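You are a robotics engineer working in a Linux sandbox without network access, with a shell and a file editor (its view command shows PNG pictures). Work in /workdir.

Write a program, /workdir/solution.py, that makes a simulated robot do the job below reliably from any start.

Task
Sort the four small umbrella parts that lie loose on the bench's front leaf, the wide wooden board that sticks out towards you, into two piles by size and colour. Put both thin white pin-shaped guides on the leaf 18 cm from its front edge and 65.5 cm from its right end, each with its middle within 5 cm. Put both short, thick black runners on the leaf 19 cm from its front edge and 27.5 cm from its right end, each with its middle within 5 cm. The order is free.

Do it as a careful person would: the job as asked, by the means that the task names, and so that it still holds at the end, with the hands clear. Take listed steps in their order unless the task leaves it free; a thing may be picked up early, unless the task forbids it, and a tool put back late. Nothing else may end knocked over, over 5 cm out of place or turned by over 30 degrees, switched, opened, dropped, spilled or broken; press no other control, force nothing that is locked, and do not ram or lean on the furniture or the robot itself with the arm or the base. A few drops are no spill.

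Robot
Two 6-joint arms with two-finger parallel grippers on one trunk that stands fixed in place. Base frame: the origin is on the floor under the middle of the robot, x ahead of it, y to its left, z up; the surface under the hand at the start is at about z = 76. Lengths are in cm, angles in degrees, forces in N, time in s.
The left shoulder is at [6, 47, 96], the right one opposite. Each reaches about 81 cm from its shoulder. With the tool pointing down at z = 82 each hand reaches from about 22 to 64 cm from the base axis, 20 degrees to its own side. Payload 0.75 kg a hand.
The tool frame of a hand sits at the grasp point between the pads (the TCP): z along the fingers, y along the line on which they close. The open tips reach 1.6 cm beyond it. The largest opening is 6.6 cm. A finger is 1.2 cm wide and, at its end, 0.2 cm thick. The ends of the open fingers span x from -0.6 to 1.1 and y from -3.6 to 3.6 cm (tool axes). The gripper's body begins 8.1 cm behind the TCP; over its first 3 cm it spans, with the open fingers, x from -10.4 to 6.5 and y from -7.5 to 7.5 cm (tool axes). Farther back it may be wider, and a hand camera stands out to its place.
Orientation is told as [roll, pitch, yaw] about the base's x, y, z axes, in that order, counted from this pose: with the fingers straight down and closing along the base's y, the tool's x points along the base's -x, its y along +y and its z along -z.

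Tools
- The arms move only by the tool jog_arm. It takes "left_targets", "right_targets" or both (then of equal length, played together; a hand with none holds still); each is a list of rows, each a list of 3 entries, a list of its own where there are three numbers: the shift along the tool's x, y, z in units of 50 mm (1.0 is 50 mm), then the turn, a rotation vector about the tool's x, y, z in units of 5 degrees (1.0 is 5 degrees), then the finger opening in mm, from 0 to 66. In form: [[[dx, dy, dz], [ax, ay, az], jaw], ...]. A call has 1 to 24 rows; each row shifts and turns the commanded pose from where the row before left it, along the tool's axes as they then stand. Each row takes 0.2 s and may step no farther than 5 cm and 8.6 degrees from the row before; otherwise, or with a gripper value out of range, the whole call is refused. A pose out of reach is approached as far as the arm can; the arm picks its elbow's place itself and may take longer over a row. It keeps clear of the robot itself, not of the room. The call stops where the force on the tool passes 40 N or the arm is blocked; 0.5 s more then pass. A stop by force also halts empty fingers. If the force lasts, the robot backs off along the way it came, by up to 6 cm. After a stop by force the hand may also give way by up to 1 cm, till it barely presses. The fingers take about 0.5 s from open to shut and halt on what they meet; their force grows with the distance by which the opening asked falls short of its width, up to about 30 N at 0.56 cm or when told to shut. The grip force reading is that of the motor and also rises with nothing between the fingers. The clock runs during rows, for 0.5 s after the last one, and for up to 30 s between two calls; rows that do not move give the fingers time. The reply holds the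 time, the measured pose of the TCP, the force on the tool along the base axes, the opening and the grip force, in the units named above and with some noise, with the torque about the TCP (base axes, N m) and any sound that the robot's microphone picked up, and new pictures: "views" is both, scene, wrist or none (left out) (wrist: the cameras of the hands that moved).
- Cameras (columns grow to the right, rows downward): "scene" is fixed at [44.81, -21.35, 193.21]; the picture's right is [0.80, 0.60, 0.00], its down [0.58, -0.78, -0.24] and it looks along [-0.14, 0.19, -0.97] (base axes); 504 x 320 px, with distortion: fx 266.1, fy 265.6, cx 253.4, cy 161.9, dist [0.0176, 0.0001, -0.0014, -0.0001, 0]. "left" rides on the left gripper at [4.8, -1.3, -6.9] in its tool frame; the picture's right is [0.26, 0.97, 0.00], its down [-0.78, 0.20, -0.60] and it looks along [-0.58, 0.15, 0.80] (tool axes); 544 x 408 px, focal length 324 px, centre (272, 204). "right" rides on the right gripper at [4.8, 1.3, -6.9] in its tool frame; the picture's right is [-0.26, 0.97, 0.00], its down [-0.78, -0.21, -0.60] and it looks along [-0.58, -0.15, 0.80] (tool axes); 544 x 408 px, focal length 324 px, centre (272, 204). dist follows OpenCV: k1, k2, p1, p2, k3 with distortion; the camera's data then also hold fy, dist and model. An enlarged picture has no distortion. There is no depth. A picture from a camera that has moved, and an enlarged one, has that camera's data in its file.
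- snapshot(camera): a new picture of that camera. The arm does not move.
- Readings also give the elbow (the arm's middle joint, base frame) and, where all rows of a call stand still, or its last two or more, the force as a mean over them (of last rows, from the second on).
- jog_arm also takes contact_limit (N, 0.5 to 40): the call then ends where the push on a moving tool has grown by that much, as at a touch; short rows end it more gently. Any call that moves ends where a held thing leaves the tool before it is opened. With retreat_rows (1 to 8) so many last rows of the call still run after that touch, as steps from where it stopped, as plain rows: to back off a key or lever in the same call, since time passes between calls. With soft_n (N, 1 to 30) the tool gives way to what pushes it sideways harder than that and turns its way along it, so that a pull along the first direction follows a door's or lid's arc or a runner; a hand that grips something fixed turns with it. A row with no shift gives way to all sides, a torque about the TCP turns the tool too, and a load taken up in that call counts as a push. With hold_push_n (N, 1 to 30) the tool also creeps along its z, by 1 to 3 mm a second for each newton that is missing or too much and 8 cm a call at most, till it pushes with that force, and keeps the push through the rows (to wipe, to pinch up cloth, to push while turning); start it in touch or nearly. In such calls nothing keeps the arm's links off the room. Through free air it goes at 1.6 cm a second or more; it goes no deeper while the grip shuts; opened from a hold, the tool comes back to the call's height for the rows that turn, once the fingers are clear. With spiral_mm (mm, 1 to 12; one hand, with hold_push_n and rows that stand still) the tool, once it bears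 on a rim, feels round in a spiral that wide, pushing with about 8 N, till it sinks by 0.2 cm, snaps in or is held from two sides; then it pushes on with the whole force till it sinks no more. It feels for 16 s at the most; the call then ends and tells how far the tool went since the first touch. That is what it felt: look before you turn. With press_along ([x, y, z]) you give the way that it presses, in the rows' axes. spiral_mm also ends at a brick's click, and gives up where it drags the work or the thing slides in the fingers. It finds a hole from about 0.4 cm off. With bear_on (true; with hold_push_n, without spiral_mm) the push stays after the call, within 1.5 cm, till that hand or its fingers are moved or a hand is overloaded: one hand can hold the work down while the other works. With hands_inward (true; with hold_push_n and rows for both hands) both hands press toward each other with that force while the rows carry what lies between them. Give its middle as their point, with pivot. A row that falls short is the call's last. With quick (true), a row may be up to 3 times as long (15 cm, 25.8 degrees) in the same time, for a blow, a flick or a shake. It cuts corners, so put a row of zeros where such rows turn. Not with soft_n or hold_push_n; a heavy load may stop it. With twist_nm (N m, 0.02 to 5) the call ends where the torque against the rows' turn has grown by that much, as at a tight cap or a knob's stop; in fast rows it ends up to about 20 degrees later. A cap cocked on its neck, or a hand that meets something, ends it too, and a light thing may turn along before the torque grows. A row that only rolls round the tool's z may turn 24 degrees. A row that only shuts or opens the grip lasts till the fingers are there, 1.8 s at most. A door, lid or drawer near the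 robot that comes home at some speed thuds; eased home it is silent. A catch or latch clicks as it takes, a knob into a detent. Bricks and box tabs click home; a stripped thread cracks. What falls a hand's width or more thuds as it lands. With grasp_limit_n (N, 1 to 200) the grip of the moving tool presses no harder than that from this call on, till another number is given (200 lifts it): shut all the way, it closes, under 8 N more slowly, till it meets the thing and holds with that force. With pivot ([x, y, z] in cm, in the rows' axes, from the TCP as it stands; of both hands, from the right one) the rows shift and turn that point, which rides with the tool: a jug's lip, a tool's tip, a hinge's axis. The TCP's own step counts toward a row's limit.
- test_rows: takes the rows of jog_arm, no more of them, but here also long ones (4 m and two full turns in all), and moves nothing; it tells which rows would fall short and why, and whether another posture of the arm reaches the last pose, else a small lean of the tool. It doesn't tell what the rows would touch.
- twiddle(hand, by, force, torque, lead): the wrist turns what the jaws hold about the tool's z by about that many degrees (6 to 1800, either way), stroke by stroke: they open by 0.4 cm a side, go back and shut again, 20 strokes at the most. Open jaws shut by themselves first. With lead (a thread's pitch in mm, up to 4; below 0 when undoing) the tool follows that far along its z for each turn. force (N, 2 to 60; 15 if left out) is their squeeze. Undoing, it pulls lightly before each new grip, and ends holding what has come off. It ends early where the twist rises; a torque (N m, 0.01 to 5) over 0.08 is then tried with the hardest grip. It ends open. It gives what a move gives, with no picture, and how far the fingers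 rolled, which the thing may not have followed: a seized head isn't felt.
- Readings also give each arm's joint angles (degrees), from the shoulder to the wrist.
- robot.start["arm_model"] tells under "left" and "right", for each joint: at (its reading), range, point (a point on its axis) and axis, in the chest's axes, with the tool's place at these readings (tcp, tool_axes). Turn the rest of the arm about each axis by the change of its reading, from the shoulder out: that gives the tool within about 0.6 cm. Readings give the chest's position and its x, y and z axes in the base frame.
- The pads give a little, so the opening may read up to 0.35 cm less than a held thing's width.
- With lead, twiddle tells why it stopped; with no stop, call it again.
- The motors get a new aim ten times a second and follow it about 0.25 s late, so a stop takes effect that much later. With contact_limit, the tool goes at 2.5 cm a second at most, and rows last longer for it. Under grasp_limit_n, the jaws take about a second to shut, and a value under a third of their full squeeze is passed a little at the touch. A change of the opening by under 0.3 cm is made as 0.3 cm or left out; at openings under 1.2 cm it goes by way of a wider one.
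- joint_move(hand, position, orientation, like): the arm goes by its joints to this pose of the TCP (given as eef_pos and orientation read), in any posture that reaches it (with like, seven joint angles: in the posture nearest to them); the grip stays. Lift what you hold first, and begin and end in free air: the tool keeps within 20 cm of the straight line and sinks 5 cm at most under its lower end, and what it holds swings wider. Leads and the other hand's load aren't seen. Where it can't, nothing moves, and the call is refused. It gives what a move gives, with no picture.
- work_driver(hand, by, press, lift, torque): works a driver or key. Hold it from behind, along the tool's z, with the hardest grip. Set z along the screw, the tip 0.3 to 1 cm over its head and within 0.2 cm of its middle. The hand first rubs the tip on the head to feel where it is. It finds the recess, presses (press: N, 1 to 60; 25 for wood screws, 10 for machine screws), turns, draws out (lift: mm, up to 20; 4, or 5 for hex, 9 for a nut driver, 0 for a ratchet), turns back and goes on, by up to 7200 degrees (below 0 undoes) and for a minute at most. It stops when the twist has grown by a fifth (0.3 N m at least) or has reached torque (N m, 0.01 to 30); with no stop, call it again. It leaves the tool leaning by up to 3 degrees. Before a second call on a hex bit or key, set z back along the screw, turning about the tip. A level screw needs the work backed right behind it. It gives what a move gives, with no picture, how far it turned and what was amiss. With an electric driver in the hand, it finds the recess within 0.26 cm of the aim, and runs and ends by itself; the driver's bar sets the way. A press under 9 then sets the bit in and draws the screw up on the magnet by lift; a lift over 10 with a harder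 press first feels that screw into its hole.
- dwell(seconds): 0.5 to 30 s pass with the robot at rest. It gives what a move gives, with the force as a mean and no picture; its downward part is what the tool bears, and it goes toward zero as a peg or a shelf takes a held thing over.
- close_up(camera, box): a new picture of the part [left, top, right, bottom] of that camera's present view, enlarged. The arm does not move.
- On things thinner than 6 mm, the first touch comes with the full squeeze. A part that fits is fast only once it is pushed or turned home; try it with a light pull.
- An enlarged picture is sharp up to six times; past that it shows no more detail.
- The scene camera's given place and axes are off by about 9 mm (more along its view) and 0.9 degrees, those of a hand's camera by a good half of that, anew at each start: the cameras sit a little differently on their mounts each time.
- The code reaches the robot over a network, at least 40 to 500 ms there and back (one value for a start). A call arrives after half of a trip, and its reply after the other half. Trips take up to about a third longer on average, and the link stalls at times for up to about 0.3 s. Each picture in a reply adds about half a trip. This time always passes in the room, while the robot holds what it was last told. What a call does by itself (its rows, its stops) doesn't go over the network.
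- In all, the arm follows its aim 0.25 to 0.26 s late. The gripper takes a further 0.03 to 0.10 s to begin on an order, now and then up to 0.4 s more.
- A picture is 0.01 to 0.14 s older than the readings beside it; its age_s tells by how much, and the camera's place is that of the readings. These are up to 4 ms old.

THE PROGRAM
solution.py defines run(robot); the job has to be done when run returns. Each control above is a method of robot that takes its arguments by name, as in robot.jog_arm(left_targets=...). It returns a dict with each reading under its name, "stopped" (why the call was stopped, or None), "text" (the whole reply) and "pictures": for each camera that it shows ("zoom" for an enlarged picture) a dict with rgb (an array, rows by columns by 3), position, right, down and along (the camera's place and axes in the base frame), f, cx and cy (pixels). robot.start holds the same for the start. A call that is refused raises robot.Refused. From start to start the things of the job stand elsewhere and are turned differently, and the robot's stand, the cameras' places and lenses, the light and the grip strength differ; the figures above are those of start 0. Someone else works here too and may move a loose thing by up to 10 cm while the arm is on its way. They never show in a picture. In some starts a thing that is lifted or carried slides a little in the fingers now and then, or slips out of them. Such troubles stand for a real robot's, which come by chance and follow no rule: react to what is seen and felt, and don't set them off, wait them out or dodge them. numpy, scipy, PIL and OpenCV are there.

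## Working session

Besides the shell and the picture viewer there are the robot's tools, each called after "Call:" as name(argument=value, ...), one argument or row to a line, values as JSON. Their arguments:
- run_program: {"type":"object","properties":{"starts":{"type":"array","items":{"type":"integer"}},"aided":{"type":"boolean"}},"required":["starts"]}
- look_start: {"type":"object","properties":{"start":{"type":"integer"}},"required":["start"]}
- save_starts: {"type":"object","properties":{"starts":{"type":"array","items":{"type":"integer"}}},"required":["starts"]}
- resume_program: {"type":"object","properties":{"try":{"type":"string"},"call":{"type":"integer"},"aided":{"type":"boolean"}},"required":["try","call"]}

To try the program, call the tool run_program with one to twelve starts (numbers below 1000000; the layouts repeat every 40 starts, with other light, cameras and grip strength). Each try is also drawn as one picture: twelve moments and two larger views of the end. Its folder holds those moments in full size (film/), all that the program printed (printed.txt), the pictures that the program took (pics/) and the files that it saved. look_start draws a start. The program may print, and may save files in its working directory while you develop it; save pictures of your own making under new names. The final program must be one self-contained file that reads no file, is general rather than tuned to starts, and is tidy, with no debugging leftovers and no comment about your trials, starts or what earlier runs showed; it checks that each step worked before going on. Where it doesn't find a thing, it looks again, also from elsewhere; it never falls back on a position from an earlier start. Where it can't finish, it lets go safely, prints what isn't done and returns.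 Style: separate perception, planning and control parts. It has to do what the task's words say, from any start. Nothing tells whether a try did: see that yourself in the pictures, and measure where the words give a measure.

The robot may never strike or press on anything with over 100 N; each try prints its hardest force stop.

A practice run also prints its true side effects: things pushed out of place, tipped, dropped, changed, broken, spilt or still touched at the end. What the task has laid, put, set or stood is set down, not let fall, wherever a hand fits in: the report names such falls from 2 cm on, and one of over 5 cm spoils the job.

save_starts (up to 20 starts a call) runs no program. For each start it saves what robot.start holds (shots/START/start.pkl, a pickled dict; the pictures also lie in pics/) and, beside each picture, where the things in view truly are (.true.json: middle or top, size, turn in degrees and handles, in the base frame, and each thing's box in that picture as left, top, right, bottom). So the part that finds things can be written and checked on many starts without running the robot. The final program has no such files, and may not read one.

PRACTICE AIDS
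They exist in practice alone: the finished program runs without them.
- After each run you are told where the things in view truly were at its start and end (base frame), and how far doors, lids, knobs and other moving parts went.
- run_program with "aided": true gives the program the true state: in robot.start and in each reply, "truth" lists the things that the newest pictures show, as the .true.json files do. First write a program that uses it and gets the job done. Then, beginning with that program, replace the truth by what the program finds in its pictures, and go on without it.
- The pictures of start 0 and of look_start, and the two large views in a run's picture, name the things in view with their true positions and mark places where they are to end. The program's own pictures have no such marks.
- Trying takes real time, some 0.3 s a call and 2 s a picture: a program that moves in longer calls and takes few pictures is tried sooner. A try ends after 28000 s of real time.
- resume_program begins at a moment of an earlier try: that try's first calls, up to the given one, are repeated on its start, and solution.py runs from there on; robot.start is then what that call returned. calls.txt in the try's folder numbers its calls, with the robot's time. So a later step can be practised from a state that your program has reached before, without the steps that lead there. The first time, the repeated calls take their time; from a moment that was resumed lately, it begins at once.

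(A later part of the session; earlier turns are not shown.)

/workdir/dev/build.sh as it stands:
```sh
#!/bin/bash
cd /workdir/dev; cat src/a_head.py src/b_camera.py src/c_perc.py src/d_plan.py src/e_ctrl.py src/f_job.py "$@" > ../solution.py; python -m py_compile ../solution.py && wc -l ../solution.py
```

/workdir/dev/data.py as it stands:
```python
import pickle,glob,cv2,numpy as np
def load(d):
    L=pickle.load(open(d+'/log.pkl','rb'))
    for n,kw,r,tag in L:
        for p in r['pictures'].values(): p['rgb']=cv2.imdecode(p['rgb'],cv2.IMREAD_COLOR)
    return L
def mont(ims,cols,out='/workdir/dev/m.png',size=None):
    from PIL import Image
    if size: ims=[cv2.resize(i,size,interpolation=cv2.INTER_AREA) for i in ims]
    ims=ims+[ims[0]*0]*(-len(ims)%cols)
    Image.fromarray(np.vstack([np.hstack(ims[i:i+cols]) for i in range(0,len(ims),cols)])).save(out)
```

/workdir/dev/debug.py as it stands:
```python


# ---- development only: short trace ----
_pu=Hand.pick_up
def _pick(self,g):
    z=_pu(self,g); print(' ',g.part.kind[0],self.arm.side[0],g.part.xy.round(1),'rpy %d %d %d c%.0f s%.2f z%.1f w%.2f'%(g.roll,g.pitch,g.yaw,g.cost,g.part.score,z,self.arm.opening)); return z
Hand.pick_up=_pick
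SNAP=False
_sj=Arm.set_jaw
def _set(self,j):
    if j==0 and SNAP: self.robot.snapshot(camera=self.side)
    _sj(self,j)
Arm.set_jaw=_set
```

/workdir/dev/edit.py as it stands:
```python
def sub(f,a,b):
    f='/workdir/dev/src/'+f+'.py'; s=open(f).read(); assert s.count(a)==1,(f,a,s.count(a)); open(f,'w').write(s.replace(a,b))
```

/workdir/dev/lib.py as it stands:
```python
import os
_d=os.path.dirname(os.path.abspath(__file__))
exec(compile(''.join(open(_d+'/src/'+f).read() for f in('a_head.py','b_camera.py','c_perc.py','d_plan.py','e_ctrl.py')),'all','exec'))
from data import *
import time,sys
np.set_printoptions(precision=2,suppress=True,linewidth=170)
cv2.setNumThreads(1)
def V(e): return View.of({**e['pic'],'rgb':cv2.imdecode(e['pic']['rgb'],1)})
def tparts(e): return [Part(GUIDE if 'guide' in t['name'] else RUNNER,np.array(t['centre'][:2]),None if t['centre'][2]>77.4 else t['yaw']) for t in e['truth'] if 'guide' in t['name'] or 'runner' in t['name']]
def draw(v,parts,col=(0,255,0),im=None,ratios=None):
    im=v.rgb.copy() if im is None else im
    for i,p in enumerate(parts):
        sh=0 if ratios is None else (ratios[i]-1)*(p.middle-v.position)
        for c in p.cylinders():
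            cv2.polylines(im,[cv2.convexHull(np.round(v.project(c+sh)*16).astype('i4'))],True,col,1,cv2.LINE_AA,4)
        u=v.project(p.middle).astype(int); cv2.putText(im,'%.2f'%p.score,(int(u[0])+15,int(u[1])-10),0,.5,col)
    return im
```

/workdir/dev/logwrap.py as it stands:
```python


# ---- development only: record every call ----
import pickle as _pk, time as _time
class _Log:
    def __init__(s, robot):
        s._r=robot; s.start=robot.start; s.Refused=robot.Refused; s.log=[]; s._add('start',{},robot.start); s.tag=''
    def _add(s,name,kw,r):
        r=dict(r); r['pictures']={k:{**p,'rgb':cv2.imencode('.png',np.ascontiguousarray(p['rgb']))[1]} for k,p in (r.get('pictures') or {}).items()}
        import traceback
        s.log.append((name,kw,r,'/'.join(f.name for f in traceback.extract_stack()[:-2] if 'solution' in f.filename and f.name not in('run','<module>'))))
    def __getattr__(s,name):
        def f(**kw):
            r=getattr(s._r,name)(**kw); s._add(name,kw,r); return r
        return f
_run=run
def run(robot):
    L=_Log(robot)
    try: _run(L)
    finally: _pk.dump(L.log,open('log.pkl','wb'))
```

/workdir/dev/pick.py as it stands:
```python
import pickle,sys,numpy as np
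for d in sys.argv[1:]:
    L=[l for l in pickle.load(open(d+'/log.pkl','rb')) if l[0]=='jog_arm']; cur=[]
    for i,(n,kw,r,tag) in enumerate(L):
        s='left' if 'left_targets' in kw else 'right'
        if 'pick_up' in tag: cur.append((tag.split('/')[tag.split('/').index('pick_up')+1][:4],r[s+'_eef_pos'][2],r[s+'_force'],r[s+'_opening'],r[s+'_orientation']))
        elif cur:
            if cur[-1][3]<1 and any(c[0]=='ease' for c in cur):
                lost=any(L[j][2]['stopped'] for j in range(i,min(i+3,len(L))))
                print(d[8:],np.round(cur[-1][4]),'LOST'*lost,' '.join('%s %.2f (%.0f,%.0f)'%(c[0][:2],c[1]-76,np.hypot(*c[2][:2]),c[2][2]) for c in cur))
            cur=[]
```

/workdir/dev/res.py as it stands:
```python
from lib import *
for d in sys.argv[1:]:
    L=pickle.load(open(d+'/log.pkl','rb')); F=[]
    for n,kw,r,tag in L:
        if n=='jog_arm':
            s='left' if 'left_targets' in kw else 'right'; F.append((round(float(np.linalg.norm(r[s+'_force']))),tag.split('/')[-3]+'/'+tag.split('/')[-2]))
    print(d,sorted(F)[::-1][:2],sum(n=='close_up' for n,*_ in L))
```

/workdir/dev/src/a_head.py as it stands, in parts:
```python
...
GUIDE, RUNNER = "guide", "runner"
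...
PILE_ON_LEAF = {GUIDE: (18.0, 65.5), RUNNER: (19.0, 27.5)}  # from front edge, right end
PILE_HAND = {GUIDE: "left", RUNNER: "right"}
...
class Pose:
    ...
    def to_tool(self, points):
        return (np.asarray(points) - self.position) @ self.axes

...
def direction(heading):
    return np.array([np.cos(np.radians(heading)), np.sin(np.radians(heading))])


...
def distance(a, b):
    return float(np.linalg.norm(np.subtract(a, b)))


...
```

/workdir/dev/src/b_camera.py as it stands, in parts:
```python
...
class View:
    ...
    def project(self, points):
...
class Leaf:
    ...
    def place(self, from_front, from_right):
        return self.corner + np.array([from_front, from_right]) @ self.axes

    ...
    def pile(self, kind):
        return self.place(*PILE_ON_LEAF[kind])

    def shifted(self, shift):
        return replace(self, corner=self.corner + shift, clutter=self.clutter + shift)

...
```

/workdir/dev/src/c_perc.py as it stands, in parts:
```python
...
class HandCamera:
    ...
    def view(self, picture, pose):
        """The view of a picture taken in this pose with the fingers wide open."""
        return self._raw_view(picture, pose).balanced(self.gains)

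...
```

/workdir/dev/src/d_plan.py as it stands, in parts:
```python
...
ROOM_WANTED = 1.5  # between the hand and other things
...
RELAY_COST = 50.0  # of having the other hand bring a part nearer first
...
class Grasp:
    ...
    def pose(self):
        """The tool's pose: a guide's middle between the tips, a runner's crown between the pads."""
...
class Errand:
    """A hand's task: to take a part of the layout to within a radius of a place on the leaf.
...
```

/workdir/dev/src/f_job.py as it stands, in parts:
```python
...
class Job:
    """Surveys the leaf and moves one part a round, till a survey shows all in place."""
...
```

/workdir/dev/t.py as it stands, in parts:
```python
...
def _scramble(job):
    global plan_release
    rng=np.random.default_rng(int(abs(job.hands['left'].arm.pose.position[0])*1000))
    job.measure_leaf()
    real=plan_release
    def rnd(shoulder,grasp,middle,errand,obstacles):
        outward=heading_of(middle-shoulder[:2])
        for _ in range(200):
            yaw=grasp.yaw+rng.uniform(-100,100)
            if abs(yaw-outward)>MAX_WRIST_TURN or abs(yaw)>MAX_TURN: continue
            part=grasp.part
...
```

```bash
cd /workdir/dev; python - <<'EOF'
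from edit import sub
sub('a_head','''PILE_RADIUS =''','''PILE_GAP = {GUIDE: 1.5, RUNNER: 2.0}  # kept from the first part when setting the second down
PILE_RADIUS =''')
sub('d_plan','''        options.append((0.0 if side == PILE_HAND[part.kind] else RELAY_COST,
                        Errand(side, index, PILE_ON_LEAF[part.kind], spread=spread)))
''','''        to_pile = Errand(side, index, PILE_ON_LEAF[part.kind], radius=2.7,
                         room=PILE_GAP[part.kind], spread=spread)
        options.append((0.0 if side == PILE_HAND[part.kind] else RELAY_COST, to_pile))
''')
sub('d_plan','''    radius: float = 2.7
    spread: float = 0.0
    room: float = ROOM_WANTED
''','''    radius: float
    room: float
    spread: float = 0.0
''')
sub('c_perc','''        self.mount = replace(view, position=pose.to_tool(view.position), axes=pose.axes.T @ view.axes)
''','''        self.mount = replace(view, position=pose.to_tool(view.position),
                             axes=pose.axes.T @ view.axes)
''')
EOF
cat > fallback.py <<'EOF'


# ---- development only: force the fallback paths ----
def _force(mode):
    global find_leaf, parts_from_above, plan_release
    print('MODE',mode)
    if 'C' in mode:
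        fl=find_leaf
        def cut(view):
            leaf=fl(view); hid=np.zeros(view.rgb.shape[:2],'u1')
            poly=view.project([np.append(leaf.place(a,b),76) for a,b in((-30,12),(70,12),(70,-40),(-30,-40))])
            cv2.fillConvexPoly(hid,poly.astype('i4'),1); L=fl(replace(view,hidden=hid>0)); print('corner',leaf.corner,L.corner,L.end_shows); return L
        find_leaf=cut
        se=Job.seek_right_end
        def seek(s,l): p=se(s,l); print('end by hand',p); return p
        Job.seek_right_end=seek
    if 'D' in mode or 'E' in mode:
        pa=parts_from_above
        parts_from_above=lambda v,m,l:[p for p in pa(v,m,l) if (p.kind==RUNNER or distance(p.xy,l.pile(GUIDE))<5 if 'D' in mode else p.kind==GUIDE)]
    if 'B' in mode:
        re=Job.run_errand; n=[0]
        def errand(s,e,style,wary):
            n[0]+=1
            if n[0]%2:
                sh=[9,3,1.8,6,2.5,4][n[0]//2%6]*direction(n[0]*77+(180 if 'b' in mode else 0)); print('fake',sh.round(1)); s.layout.parts[e.index]=s.layout.parts[e.index].shifted(sh)
            re(s,e,style,wary)
        Job.run_errand=errand
    if 'G' in mode:
        pr=plan_release; seen={}
        def rel(sh,g,m,e,o):
            r=pr(sh,g,m,e,o); k=g.part.kind
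            if k not in seen: seen[k]=r.part.xy
            elif seen[k] is not None: r=replace(r,part=replace(r.part,xy=seen[k])); seen[k]=None; print('onto the other')
            return r
        plan_release=rel
_run0=run
def run(robot):
    _force(MODES[tuple(np.round(robot.start['pictures']['scene']['position']).astype(int)[:2])]); _run0(robot)
EOF
cat > modes.py <<'EOF'
import sys,pickle,numpy as np
M={}
for a in sys.argv[1:]:
    s,m=a.split(':'); M[tuple(int(v) for v in np.round(pickle.load(open(f'../shots/{s}/start.pkl','rb'))['pictures']['scene']['position'])[:2])]=m
print('MODES=',M)
EOF
python modes.py 120:C 125:C 121:D 122:E 123:B 124:Bb 126:G > t.py; ./build.sh debug.py fallback.py t.py logwrap.py
```

```text
1530 ../solution.py
```

Call:
run_program(
  starts=[120,125,121,122,123,124,126],
)

```text
start 120: the program ran to its end; ended at 214 s after 87 calls; force stops 0; side effects: none; picture: runs/022_start120/film.png
truly, at the start (base frame, cm): white spring guide middle [37.7, 0.9, 76.4], turned 109.0 degrees; bench front leaf top [40.0, 13.0, 76.0], turned -90.0 degrees; black runner middle [46.9, -5.3, 77.6], turned -142.0 degrees; white spring guide middle [30.0, 1.6, 76.4], turned 17.0 degrees; black runner middle [41.5, -6.2, 77.6], turned 179.0 degrees; umbrella shaft middle [61.1, -15.0, 77.8], turned -78.0 degrees; umbrella shaft middle [58.9, -11.5, 76.7], turned -80.0 degrees; umbrella shaft middle [61.4, -15.0, 76.7], turned -81.0 degrees; umbrella shaft middle [62.9, -16.2, 77.9], turned -80.0 degrees; umbrella shaft middle [63.8, -18.7, 76.7], turned -80.0 degrees; umbrella shaft middle [64.7, -15.0, 78.7], turned -81.0 degrees; umbrella shaft middle [64.3, -15.8, 77.5], turned -80.0 degrees; umbrella shaft middle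 [66.4, -20.1, 77.9], turned -81.0 degrees; umbrella shaft middle [66.7, -15.2, 79.1], turned -80.0 degrees; umbrella shaft middle [65.4, -16.4, 76.7], turned -80.0 degrees; umbrella shaft middle [67.2, -16.7, 77.8], turned -81.0 degrees
truly, at the end (base frame, cm): white spring guide middle [45.8, 17.3, 76.4], turned 154.0 degrees; bench front leaf top [40.0, 13.0, 76.0], turned -90.0 degrees; black runner middle [45.1, -20.1, 77.6], turned -97.0 degrees; white spring guide middle [44.0, 14.3, 76.4], turned -13.0 degrees; black runner middle [45.6, -23.8, 77.6], turned -179.0 degrees; spring coil middle [63.5, -56.7, 77.0], slid to -0.0 (shut 0.0, open -5.5); spring coil middle [63.9, -55.2, 77.5], slid to -0.0 (shut 0.0, open -5.5); spring coil middle [63.9, -66.8, 77.5], slid to -0.0 (shut 0.0, open -5.5); spring coil middle [63.4, -68.2, 77.0], slid to -0.0 (shut 0.0, open -5.5); spring coil middle [67.0, -54.9, 78.9], slid to 0.0 (shut 0.0, open -5.5)
truly, parts that move: spring coil slides from 0 (shut) to -55 (open) mm: -0 at the start, -0 to -0 on the way, 0 at the end; front press jaw slides from 0 (shut) to 10 (open) mm: 0 at the start, 0 to 0 on the way, 0 at the end
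MODE C
corner [ 26.38078535 -49.21946018] [ 26.32683743 -36.65336736] False
corner [ 26.38436383 -49.19536476] [ 26.32717236 -36.43413864] False
end by hand [ 44.12527268 -49.34275394]
  r r [41.3 -5.9] rpy 0 -4 29 c2 s1.00 z-0.3 w1.95
  r r [46.8 -5. ] rpy 0 -12 35 c12 s1.01 z0.1 w1.95
  g l [37.7  1.3] rpy 0 -4 -77 c8 s0.86 z-0.2 w0.38
  g l [30.  2.] rpy 0 0 10 c3 s0.93 z-0.2 w0.38
Done: a guide is 1.6 cm from its place.
Done: a guide is 2.1 cm from its place.
Done: a runner is 2.1 cm from its place.
Done: a runner is 1.7 cm from its place.

start 125: the program ran to its end; ended at 197 s after 82 calls; force stops 0; side effects: none; picture: runs/022_start125/film.png
truly, at the start (base frame, cm): white spring guide middle [48.9, 6.5, 76.4], turned 116.0 degrees; bench front leaf top [45.0, 18.0, 76.0], turned -90.0 degrees; black runner middle [49.7, -0.9, 77.6], turned -172.0 degrees; white spring guide middle [41.0, 8.0, 76.4], turned -44.0 degrees; black runner middle [32.8, -3.6, 77.6], turned -131.0 degrees; umbrella shaft middle [63.9, -6.5, 76.7], turned -80.0 degrees; umbrella shaft middle [66.1, -10.0, 77.8], turned -78.0 degrees; umbrella shaft middle [66.4, -10.0, 76.7], turned -81.0 degrees; umbrella shaft middle [69.7, -10.0, 78.7], turned -81.0 degrees; umbrella shaft middle [68.0, -11.2, 77.9], turned -80.0 degrees; umbrella shaft middle [69.3, -10.8, 77.5], turned -80.0 degrees; umbrella shaft middle [71.7, -10.2, 79.1], turned -80.0 degrees; umbrella shaft middle [76.0, -4.7, 77.7], turned -82.0 degrees; umbrella shaft middle [70.4, -11.3, 76.7], turned -80.0 degrees; umbrella shaft middle [75.1, -7.9, 78.9], turned -81.0 degrees; umbrella shaft middle [75.0, -7.5, 77.7], turned -81.0 degrees
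truly, at the end (base frame, cm): bench front leaf top [45.0, 18.0, 76.0], turned -90.0 degrees; black runner middle [49.9, -18.6, 77.6], turned -172.0 degrees; white spring guide middle [48.6, 19.8, 76.4], turned -29.0 degrees; black runner middle [49.2, -14.7, 77.6], turned -86.0 degrees
truly, parts that move: spring coil slides from 0 (shut) to -55 (open) mm: -0 at the start, -0 to -0 on the way, -0 at the end
MODE C
corner [ 30.96280102 -42.47271096] [ 31.05948249 -29.96325314] False
corner [ 30.98084495 -42.47736081] [ 31.10126239 -29.98005175] False
end by hand [ 52.0453601  -44.55735405]
  r r [49.8 -1.1] rpy 0 -28 46 c30 s1.00 z0.1 w1.97
  r r [32.9 -3.8] rpy 0 0 38 c1 s1.02 z-0.2 w1.97
  g l [48.7  6. ] rpy 0 -16 -63 c15 s0.82 z0.1 w0.36
  g l [40.8  7.6] rpy 0 0 -44 c1 s0.91 z-0.1 w0.36
Done: a guide is 1.7 cm from its place.
Done: a guide is 1.9 cm from its place.
Done: a runner is 2.1 cm from its place.
Done: a runner is 2.0 cm from its place.

start 121: the program ran to its end; ended at 448 s after 205 calls; force stops 0; side effects: none; picture: runs/022_start121/film.png
truly, at the start (base frame, cm): white spring guide middle [41.7, 9.9, 76.4], turned 107.0 degrees; bench front leaf top [35.0, 18.0, 76.0], turned -90.0 degrees; black runner middle [31.7, -6.4, 77.6], turned 1.0 degrees; white spring guide middle [30.5, 9.8, 76.4], turned 64.0 degrees; black runner middle [25.9, -6.5, 77.6], turned 57.0 degrees; umbrella shaft middle [56.1, -10.0, 77.8], turned -78.0 degrees; umbrella shaft middle [53.9, -6.5, 76.7], turned -80.0 degrees; umbrella shaft middle [57.9, -11.2, 77.9], turned -80.0 degrees; umbrella shaft middle [56.4, -10.0, 76.7], turned -81.0 degrees; umbrella shaft middle [59.7, -10.0, 78.7], turned -81.0 degrees; umbrella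 shaft middle [58.8, -13.7, 76.7], turned -80.0 degrees; umbrella shaft middle [59.3, -10.8, 77.5], turned -80.0 degrees; umbrella shaft middle [61.4, -15.1, 77.9], turned -81.0 degrees; umbrella shaft middle [61.7, -10.2, 79.1], turned -80.0 degrees; umbrella shaft middle [60.4, -11.4, 76.7], turned -80.0 degrees; umbrella shaft middle [62.2, -11.7, 77.8], turned -81.0 degrees
truly, at the end (base frame, cm): white spring guide middle [38.6, 21.4, 76.4], turned 152.0 degrees; bench front leaf top [35.0, 18.0, 76.0], turned -90.0 degrees; black runner middle [41.6, -19.3, 77.6], turned 1.0 degrees; white spring guide middle [37.9, 18.1, 76.4], turned 140.0 degrees; black runner middle [39.3, -16.2, 77.6], turned 131.0 degrees; spring coil middle [58.5, -51.7, 77.0], slid to -0.0 (shut 0.0, open -5.5); spring coil middle [58.9, -50.2, 77.5], slid to -0.0 (shut 0.0, open -5.5); spring coil middle [58.9, -61.8, 77.5], slid to -0.0 (shut 0.0, open -5.5); spring coil middle [58.4, -63.2, 77.0], slid to -0.0 (shut 0.0, open -5.5); spring coil middle [62.0, -61.5, 78.8], slid to 0.0 (shut 0.0, open -5.5); spring coil middle [62.0, -49.9, 78.9], slid to 0.0 (shut 0.0, open -5.5); spring coil middle [63.2, -50.2, 78.9], slid to 0.0 (shut 0.0, open -5.5); spring coil middle [58.5, -73.5, 77.5], slid to -0.0 (shut 0.0, open -5.5); spring coil middle [63.6, -61.7, 79.1], slid to 0.0 (shut 0.0, open -5.5); spring coil middle [58.0, -74.9, 77.0], slid to -0.0 (shut 0.0, open -5.5); spring coil middle [65.1, -51.7, 78.8], slid to 0.0 (shut 0.0, open -5.5)
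truly, parts that move: spring coil slides from 0 (shut) to -55 (open) mm: -0 at the start, -0 to -0 on the way, 0 at the end
MODE D
  r r [31.7 -6. ] rpy 0 0 37 c0 s1.00 z-0.1 w1.98
  r r [25.7 -6.1] rpy 0 0 34 c0 s0.99 z-0.1 w1.94
  g l [42.  10.2] rpy 0 0 -76 c3 s0.90 z0.0 w0.36
  g l [30.7 10.2] rpy 0 0 -119 c5 s0.87 z0.1 w0.36
  g l [36.7 17.9] rpy 0 0 -44 c1 s0.87 z0.1 w0.36
Done: a guide is 2.2 cm from its place.
Done: a guide is 1.6 cm from its place.
Done: a runner is 2.4 cm from its place.
Done: a runner is 1.5 cm from its place.

start 122: the program ran to its end; ended at 599 s after 253 calls; force stops 0; side effects: none; picture: runs/022_start122/film.png
truly, at the start (base frame, cm): white spring guide middle [43.2, 6.3, 76.4], turned -125.0 degrees; bench front leaf top [40.0, 18.0, 76.0], turned -90.0 degrees; black runner middle [49.3, -5.6, 77.6], turned -125.0 degrees; white spring guide middle [35.5, 3.9, 76.4], turned -105.0 degrees; black runner middle [41.2, -3.4, 77.6], turned 125.0 degrees; umbrella shaft middle [58.9, -6.5, 76.7], turned -80.0 degrees; umbrella shaft middle [61.1, -10.0, 77.8], turned -78.0 degrees; umbrella shaft middle [61.4, -10.0, 76.7], turned -81.0 degrees; umbrella shaft middle [62.9, -11.2, 77.9], turned -80.0 degrees; umbrella shaft middle [63.8, -13.7, 76.7], turned -80.0 degrees; umbrella shaft middle [64.7, -10.0, 78.7], turned -81.0 degrees; umbrella shaft middle [64.3, -10.8, 77.5], turned -80.0 degrees; umbrella shaft middle [66.4, -15.1, 77.9], turned -81.0 degrees; umbrella shaft middle [66.7, -10.2, 79.1], turned -80.0 degrees; umbrella shaft middle [65.4, -11.4, 76.7], turned -80.0 degrees; umbrella shaft middle [67.2, -11.7, 77.8], turned -81.0 degrees
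truly, at the end (base frame, cm): white spring guide middle [45.4, 21.5, 76.4], turned -36.0 degrees; bench front leaf top [40.0, 18.0, 76.0], turned -90.0 degrees; black runner middle [45.0, -19.1, 77.6], turned -124.0 degrees; white spring guide middle [43.0, 19.1, 76.4], turned -46.0 degrees; black runner middle [45.0, -15.4, 77.6], turned 174.0 degrees; spring coil middle [63.5, -51.7, 77.0], slid to -0.0 (shut 0.0, open -5.5); spring coil middle [63.9, -50.2, 77.5], slid to -0.0 (shut 0.0, open -5.5); spring coil middle [63.9, -61.8, 77.5], slid to -0.0 (shut 0.0, open -5.5); spring coil middle [63.4, -63.2, 77.0], slid to -0.0 (shut 0.0, open -5.5); spring coil middle [67.0, -61.5, 78.8], slid to 0.0 (shut 0.0, open -5.5); spring coil middle [67.0, -49.9, 78.9], slid to 0.0 (shut 0.0, open -5.5)
truly, parts that move: spring coil slides from 0 (shut) to -55 (open) mm: -0 at the start, -0 to -0 on the way, 0 at the end
MODE E
Looking again: things are not where they were seen.
  g l [43.3  6.4] rpy 4 0 -126 c13 s0.86 z0.2 w0.41
  g l [35.6  4.1] rpy 0 0 -106 c4 s0.89 z0.1 w0.41
  r r [49.3 -5.1] rpy 0 -16 34 c17 s1.01 z-0.1 w2.01
  r r [41.1 -3. ] rpy 0 -8 31 c6 s1.01 z-0.0 w2.01
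Done: a guide is 1.8 cm from its place.
Done: a guide is 1.6 cm from its place.
Done: a runner is 1.8 cm from its place.
Done: a runner is 1.9 cm from its place.

start 123: the program ran to its end; ended at 250 s after 94 calls; force stops 0; side effects: none; picture: runs/022_start123/film.png
truly, at the start (base frame, cm): white spring guide middle [40.4, 5.6, 76.4], turned 64.0 degrees; bench front leaf top [35.0, 18.0, 76.0], turned -90.0 degrees; black runner middle [36.9, -1.1, 77.6], turned 78.0 degrees; white spring guide middle [32.8, 6.1, 76.4], turned 134.0 degrees; black runner middle [26.5, -2.3, 77.6], turned -88.0 degrees; umbrella shaft middle [53.9, -6.5, 76.7], turned -80.0 degrees; umbrella shaft middle [56.1, -10.0, 77.8], turned -78.0 degrees; umbrella shaft middle [66.0, -4.8, 77.7], turned -82.0 degrees; umbrella shaft middle [69.1, -1.2, 76.7], turned -84.0 degrees; umbrella shaft middle [59.7, -10.0, 78.7], turned -81.0 degrees; umbrella shaft middle [56.4, -10.0, 76.7], turned -81.0 degrees; umbrella shaft middle [67.6, -4.8, 77.8], turned -83.0 degrees; umbrella shaft middle [66.9, -4.8, 76.7], turned -82.0 degrees; umbrella shaft middle [65.1, -7.9, 78.9], turned -81.0 degrees; umbrella shaft middle [57.9, -11.2, 77.9], turned -80.0 degrees; umbrella shaft middle [71.2, -1.5, 78.0], turned -86.0 degrees
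truly, at the end (base frame, cm): white spring guide middle [40.0, 21.0, 76.4], turned 124.0 degrees; bench front leaf top [35.0, 18.0, 76.0], turned -90.0 degrees; black runner middle [40.3, -20.0, 77.6], turned 79.0 degrees; white spring guide middle [37.7, 19.4, 76.4], turned 135.0 degrees; black runner middle [40.2, -16.4, 77.6], turned -44.0 degrees; spring coil middle [58.5, -51.7, 77.0], slid to -0.0 (shut 0.0, open -5.5); spring coil middle [58.9, -61.8, 77.5], slid to -0.0 (shut 0.0, open -5.5); spring coil middle [58.4, -63.2, 77.0], slid to -0.0 (shut 0.0, open -5.5); spring coil middle [58.9, -50.2, 77.5], slid to -0.0 (shut 0.0, open -5.5); spring coil middle [62.0, -61.5, 78.8], slid to 0.0 (shut 0.0, open -5.5); spring coil middle [62.0, -49.9, 78.9], slid to 0.0 (shut 0.0, open -5.5); spring coil middle [58.5, -73.5, 77.5], slid to -0.0 (shut 0.0, open -5.5); spring coil middle [63.2, -50.2, 78.9], slid to 0.0 (shut 0.0, open -5.5); spring coil middle [63.6, -61.7, 79.1], slid to 0.0 (shut 0.0, open -5.5); spring coil middle [58.0, -74.9, 77.0], slid to -0.0 (shut 0.0, open -5.5); spring coil middle [65.1, -51.7, 78.8], slid to 0.0 (shut 0.0, open -5.5)
truly, parts that move: spring coil slides from 0 (shut) to -55 (open) mm: -0 at the start, -0 to -0 on the way, 0 at the end
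MODE B
fake [2.  8.8]
Looking again: the runner is not where it was seen.
  r r [37.4 -1.6] rpy 0 -4 35 c4 s1.00 z0.1 w2.00
fake [-1.9 -2.3]
Looking again: things are not where they were seen.
  r r [27.  -2.8] rpy 0 0 34 c0 s1.01 z-0.2 w2.00
fake [1.6 0.8]
Looking again: the guide is not where it was seen.
  g l [40.3  6.3] rpy 0 0 -113 c6 s0.91 z0.4 w0.41
fake [-6.   0.1]
Looking again: the guide is not where it was seen.
  g l [33.   6.8] rpy 0 0 -42 c1 s0.85 z0.4 w0.38
Done: a guide is 1.1 cm from its place.
Done: a guide is 1.8 cm from its place.
Done: a runner is 2.3 cm from its place.
Done: a runner is 1.4 cm from its place.

start 124: the program ran to its end; ended at 304 s after 106 calls; force stops 0; side effects: none; picture: runs/022_start124/film.png
truly, at the start (base frame, cm): white spring guide middle [48.5, 1.2, 76.4], turned 13.0 degrees; bench front leaf top [40.0, 13.0, 76.0], turned -90.0 degrees; black runner middle [36.8, -13.5, 77.6], turned 117.0 degrees; black runner middle [32.8, -13.7, 77.6], turned 6.0 degrees; umbrella shaft middle [58.9, -11.5, 76.7], turned -80.0 degrees; umbrella shaft middle [61.1, -15.0, 77.8], turned -78.0 degrees; umbrella shaft middle [61.4, -15.0, 76.7], turned -81.0 degrees; umbrella shaft middle [62.9, -16.2, 77.9], turned -80.0 degrees; umbrella shaft middle [64.7, -15.0, 78.7], turned -81.0 degrees; umbrella shaft middle [64.3, -15.8, 77.5], turned -80.0 degrees; umbrella shaft middle [66.7, -15.2, 79.1], turned -80.0 degrees; umbrella shaft middle [63.8, -18.7, 76.7], turned -80.0 degrees; umbrella shaft middle [65.4, -16.4, 76.7], turned -80.0 degrees; umbrella shaft middle [66.4, -20.1, 77.9], turned -81.0 degrees; umbrella shaft middle [70.1, -12.9, 78.9], turned -81.0 degrees; umbrella shaft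 middle [67.2, -16.7, 77.8], turned -81.0 degrees
truly, at the end (base frame, cm): bench front leaf top [40.0, 13.0, 76.0], turned -90.0 degrees; black runner middle [46.7, -23.8, 77.6], turned 117.0 degrees; white spring guide middle [43.1, 14.2, 76.4], turned 139.0 degrees; black runner middle [44.0, -21.0, 77.6], turned -54.0 degrees; spring coil middle [63.5, -56.7, 77.0], slid to -0.0 (shut 0.0, open -5.5); spring coil middle [63.9, -55.2, 77.5], slid to -0.0 (shut 0.0, open -5.5); spring coil middle [63.9, -66.8, 77.5], slid to -0.0 (shut 0.0, open -5.5); spring coil middle [63.4, -68.2, 77.0], slid to -0.0 (shut 0.0, open -5.5); spring coil middle [67.0, -54.9, 78.9], slid to 0.0 (shut 0.0, open -5.5)
truly, parts that move: spring coil slides from 0 (shut) to -55 (open) mm: -0 at the start, -0 to -0 on the way, 0 at the end
MODE Bb
fake [-2.  -8.8]
Looking again: the runner is not where it was seen.
  r r [ 37.  -13.9] rpy 0 0 26 c0 s1.00 z-0.3 w1.99
fake [1.9 2.3]
Looking again: things are not where they were seen.
  r r [ 33.  -14.2] rpy 0 0 30 c0 s1.00 z-0.2 w1.97
fake [-1.6 -0.8]
Looking again: things are not where they were seen.
  g l [48.7  1.1] rpy -8 -20 15 c55 s0.88 z0.5 w0.38
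fake [ 6.  -0.1]
Looking again: the guide is not where it was seen.
  g l [31.9  0.4] rpy 0 0 -83 c3 s0.90 z0.2 w0.38
Done: a guide is 1.8 cm from its place.
Done: a guide is 2.1 cm from its place.
Done: a runner is 1.8 cm from its place.
Done: a runner is 2.1 cm from its place.

start 126: the program ran to its end; ended at 225 s after 90 calls; force stops 0; side effects: none; picture: runs/022_start126/film.png
truly, at the start (base frame, cm): white spring guide middle [37.1, 6.7, 76.4], turned 97.0 degrees; bench front leaf top [40.0, 13.0, 76.0], turned -90.0 degrees; black runner middle [49.4, -13.5, 77.6], turned -153.0 degrees; white spring guide middle [31.8, 4.7, 76.4], turned 138.0 degrees; black runner middle [36.3, -9.6, 77.6], turned 140.0 degrees; umbrella shaft middle [61.1, -15.0, 77.8], turned -78.0 degrees; umbrella shaft middle [58.9, -11.5, 76.7], turned -80.0 degrees; umbrella shaft middle [62.9, -16.2, 77.9], turned -80.0 degrees; umbrella shaft middle [61.4, -15.0, 76.7], turned -81.0 degrees; umbrella shaft middle [63.8, -18.7, 76.7], turned -80.0 degrees; umbrella shaft middle [64.7, -15.0, 78.7], turned -81.0 degrees; umbrella shaft middle [64.3, -15.8, 77.5], turned -80.0 degrees; umbrella shaft middle [66.4, -20.1, 77.9], turned -81.0 degrees; umbrella shaft middle [65.4, -16.4, 76.7], turned -80.0 degrees; umbrella shaft middle [66.7, -15.2, 79.1], turned -80.0 degrees; umbrella shaft middle [67.5, -20.2, 76.7], turned -80.0 degrees
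truly, at the end (base frame, cm): bench front leaf top [40.0, 13.0, 76.0], turned -90.0 degrees; black runner middle [45.1, -23.3, 77.6], turned -141.0 degrees; white spring guide middle [46.1, 16.9, 76.3], turned 117.0 degrees; black runner middle [45.3, -19.1, 77.6], turned -148.0 degrees; spring coil middle [63.5, -56.7, 77.0], slid to -0.0 (shut 0.0, open -5.5); spring coil middle [63.9, -55.2, 77.5], slid to -0.0 (shut 0.0, open -5.5); spring coil middle [63.9, -66.8, 77.5], slid to -0.0 (shut 0.0, open -5.5); spring coil middle [63.4, -68.2, 77.0], slid to -0.0 (shut 0.0, open -5.5); spring coil middle [67.0, -54.9, 78.9], slid to 0.0 (shut 0.0, open -5.5)
truly, parts that move: spring coil slides from 0 (shut) to -55 (open) mm: -0 at the start, -0 to -0 on the way, 0 at the end
MODE G
  r r [ 49.4 -13.3] rpy 0 -4 17 c4 s0.99 z-0.3 w2.00
onto the other
  r r [36.2 -9.5] rpy 0 0 31 c0 s1.00 z-0.1 w1.99
Looking again: something lies where the part was to go.
  r r [ 41.3 -19.9] rpy 0 0 -2 c2 s1.00 z-0.2 w1.99
  g l [36.5  6.4] rpy 0 0 -73 c3 s0.89 z0.3 w0.36
onto the other
  g l [31.4  4.6] rpy 0 0 -32 c1 s0.86 z0.4 w0.36
Done: a guide is 1.0 cm from its place.
Done: a guide is 1.8 cm from its place.
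Done: a runner is 3.2 cm from its place.
Done: a runner is 1.0 cm from its place.
```

```bash
cd /workdir/dev; cat > last.py <<'EOF'
import sys,glob,cv2,numpy as np
from data import mont
ims=[]
for d in sys.argv[1:]:
    for f in sorted(glob.glob(d+'/pics/*zoom.png'))[-2:]:
        im=cv2.resize(cv2.imread(f)[...,::-1],(378,250),interpolation=cv2.INTER_AREA); cv2.putText(im,d.split('start')[1],(3,16),0,.6,(0,255,0)); ims.append(im)
mont(ims,4)
EOF
python last.py ../runs/021_start205 ../runs/021_start293 ../runs/022_start125 ../runs/022_start124 ../runs/022_start126 ../runs/021_start84; python pick.py ../runs/02[12]_start*; python res.py ../runs/021_start{84,337,207,210} ../runs/022_start12[46]
```

```text
021_start243 [ -1.  -0. -43.]  mo 5.91 (19,1) lo 2.00 (4,15) lo 1.99 (3,16) ea 1.99 (5,17) _s 1.95 (8,15)
022_start123 [ -1.  -1. -43.]  mo 5.81 (19,2) mo 5.89 (20,1) lo 1.99 (5,14) lo 1.98 (2,17) ea 1.98 (2,18) _s 1.93 (5,13)
../runs/021_start84 [(30, 'pick_up/lower'), (27, 'move_exactly/move')] 13
../runs/021_start337 [(30, 'pick_up/lower'), (30, 'move_exactly/move')] 13
../runs/021_start207 [(29, 'pick_up/lower'), (28, 'pick_up/lower')] 10
../runs/021_start210 [(26, 'pick_up/lower'), (25, 'move_exactly/move')] 11
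../runs/022_start124 [(33, 'pick_up/lower'), (32, 'pick_up/lower')] 28
../runs/022_start126 [(34, 'set_down/lower'), (30, 'move_exactly/move')] 13
```

View /workdir/dev/m.png

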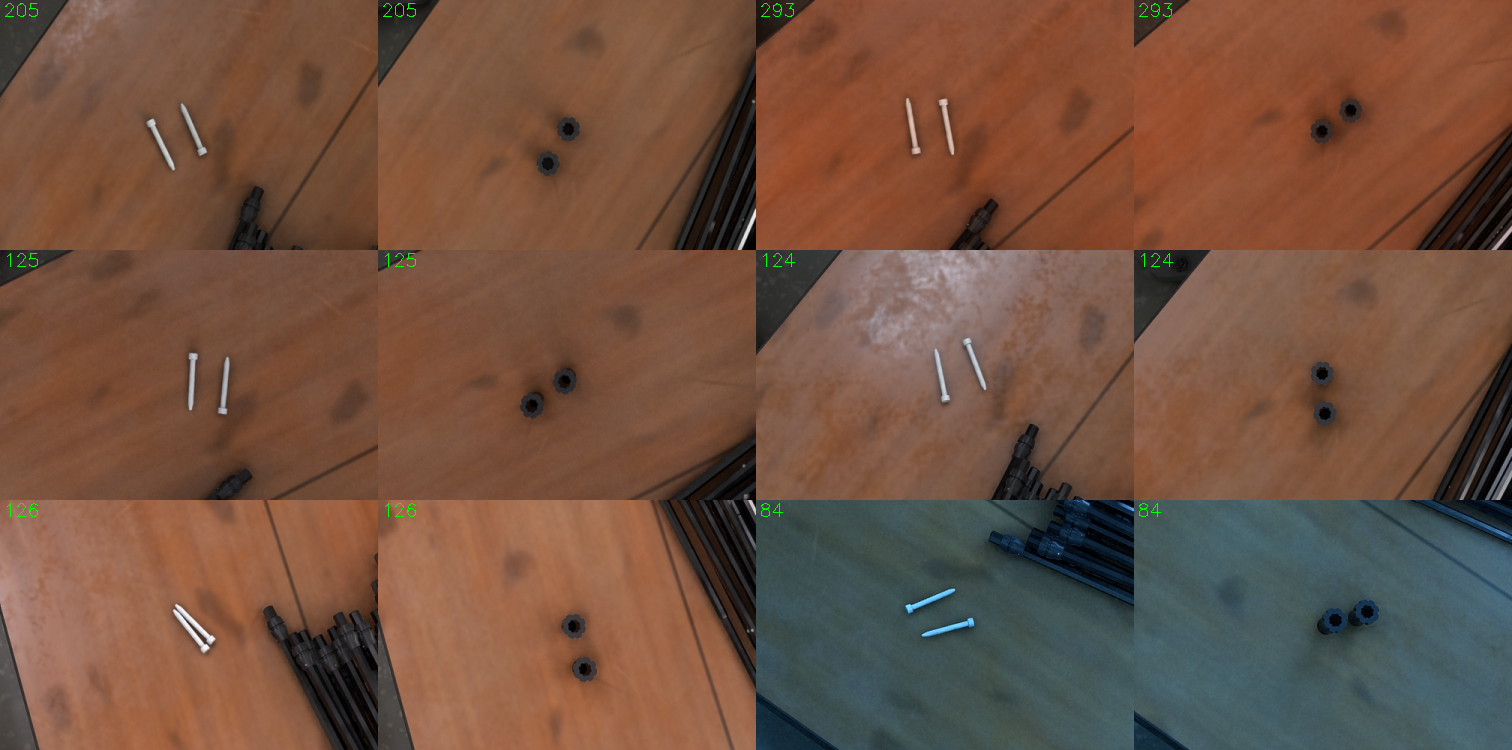

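```bash
cd /workdir/dev; ./build.sh; python - <<'EOF'
import ast,re,collections
s=open('../solution.py').read(); t=ast.parse(s)
words=collections.Counter(re.findall(r'[A-Za-z_]\w*',s))
defs=set()
for n in ast.walk(t):
    if isinstance(n,(ast.FunctionDef,ast.ClassDef)): defs.add(n.name)
    elif isinstance(n,ast.Name) and isinstance(n.ctx,ast.Store): defs.add(n.id)
    elif isinstance(n,ast.alias): defs.add((n.asname or n.name))
    elif isinstance(n,ast.Attribute) and isinstance(n.ctx,ast.Store): defs.add(n.attr)
loads={n.id for n in ast.walk(t) if isinstance(n,ast.Name) and isinstance(n.ctx,ast.Load)}|{n.attr for n in ast.walk(t) if isinstance(n,ast.Attribute) and isinstance(n.ctx,ast.Load)}
print('unused',sorted(defs-loads))
for f in ast.walk(t):
    if isinstance(f,ast.FunctionDef):
        L={n.id for n in ast.walk(f) if isinstance(n,ast.Name) and isinstance(n.ctx,ast.Load)}
        S={n.id for n in ast.walk(f) if isinstance(n,ast.Name) and isinstance(n.ctx,ast.Store)}|{a.arg for a in f.args.args}
        if S-L-{'_','self'}: print(f.name,S-L-{'_','self'})
EOF
grep -n -i "open(\|pickle\|debug\|trial\|truth" ../solution.py; awk 'length>100{print FNR}' ../solution.py; grep -n "print(" ../solution.py
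```

```text
1458 ../solution.py
unused ['_', '__init__', 'run']
1431:                print(f"Looking again: {setback}.")
1442:                print(f"While letting go: {setback}.")
1446:            print("Not done: the leaf was not found, so no part has been sorted.")
1450:            print(f"{state}: a {part.kind} is {self.layout.way_left(part):.1f} cm from its place.")
1452:            print(f"Not done: not every {kind} was found.")
```

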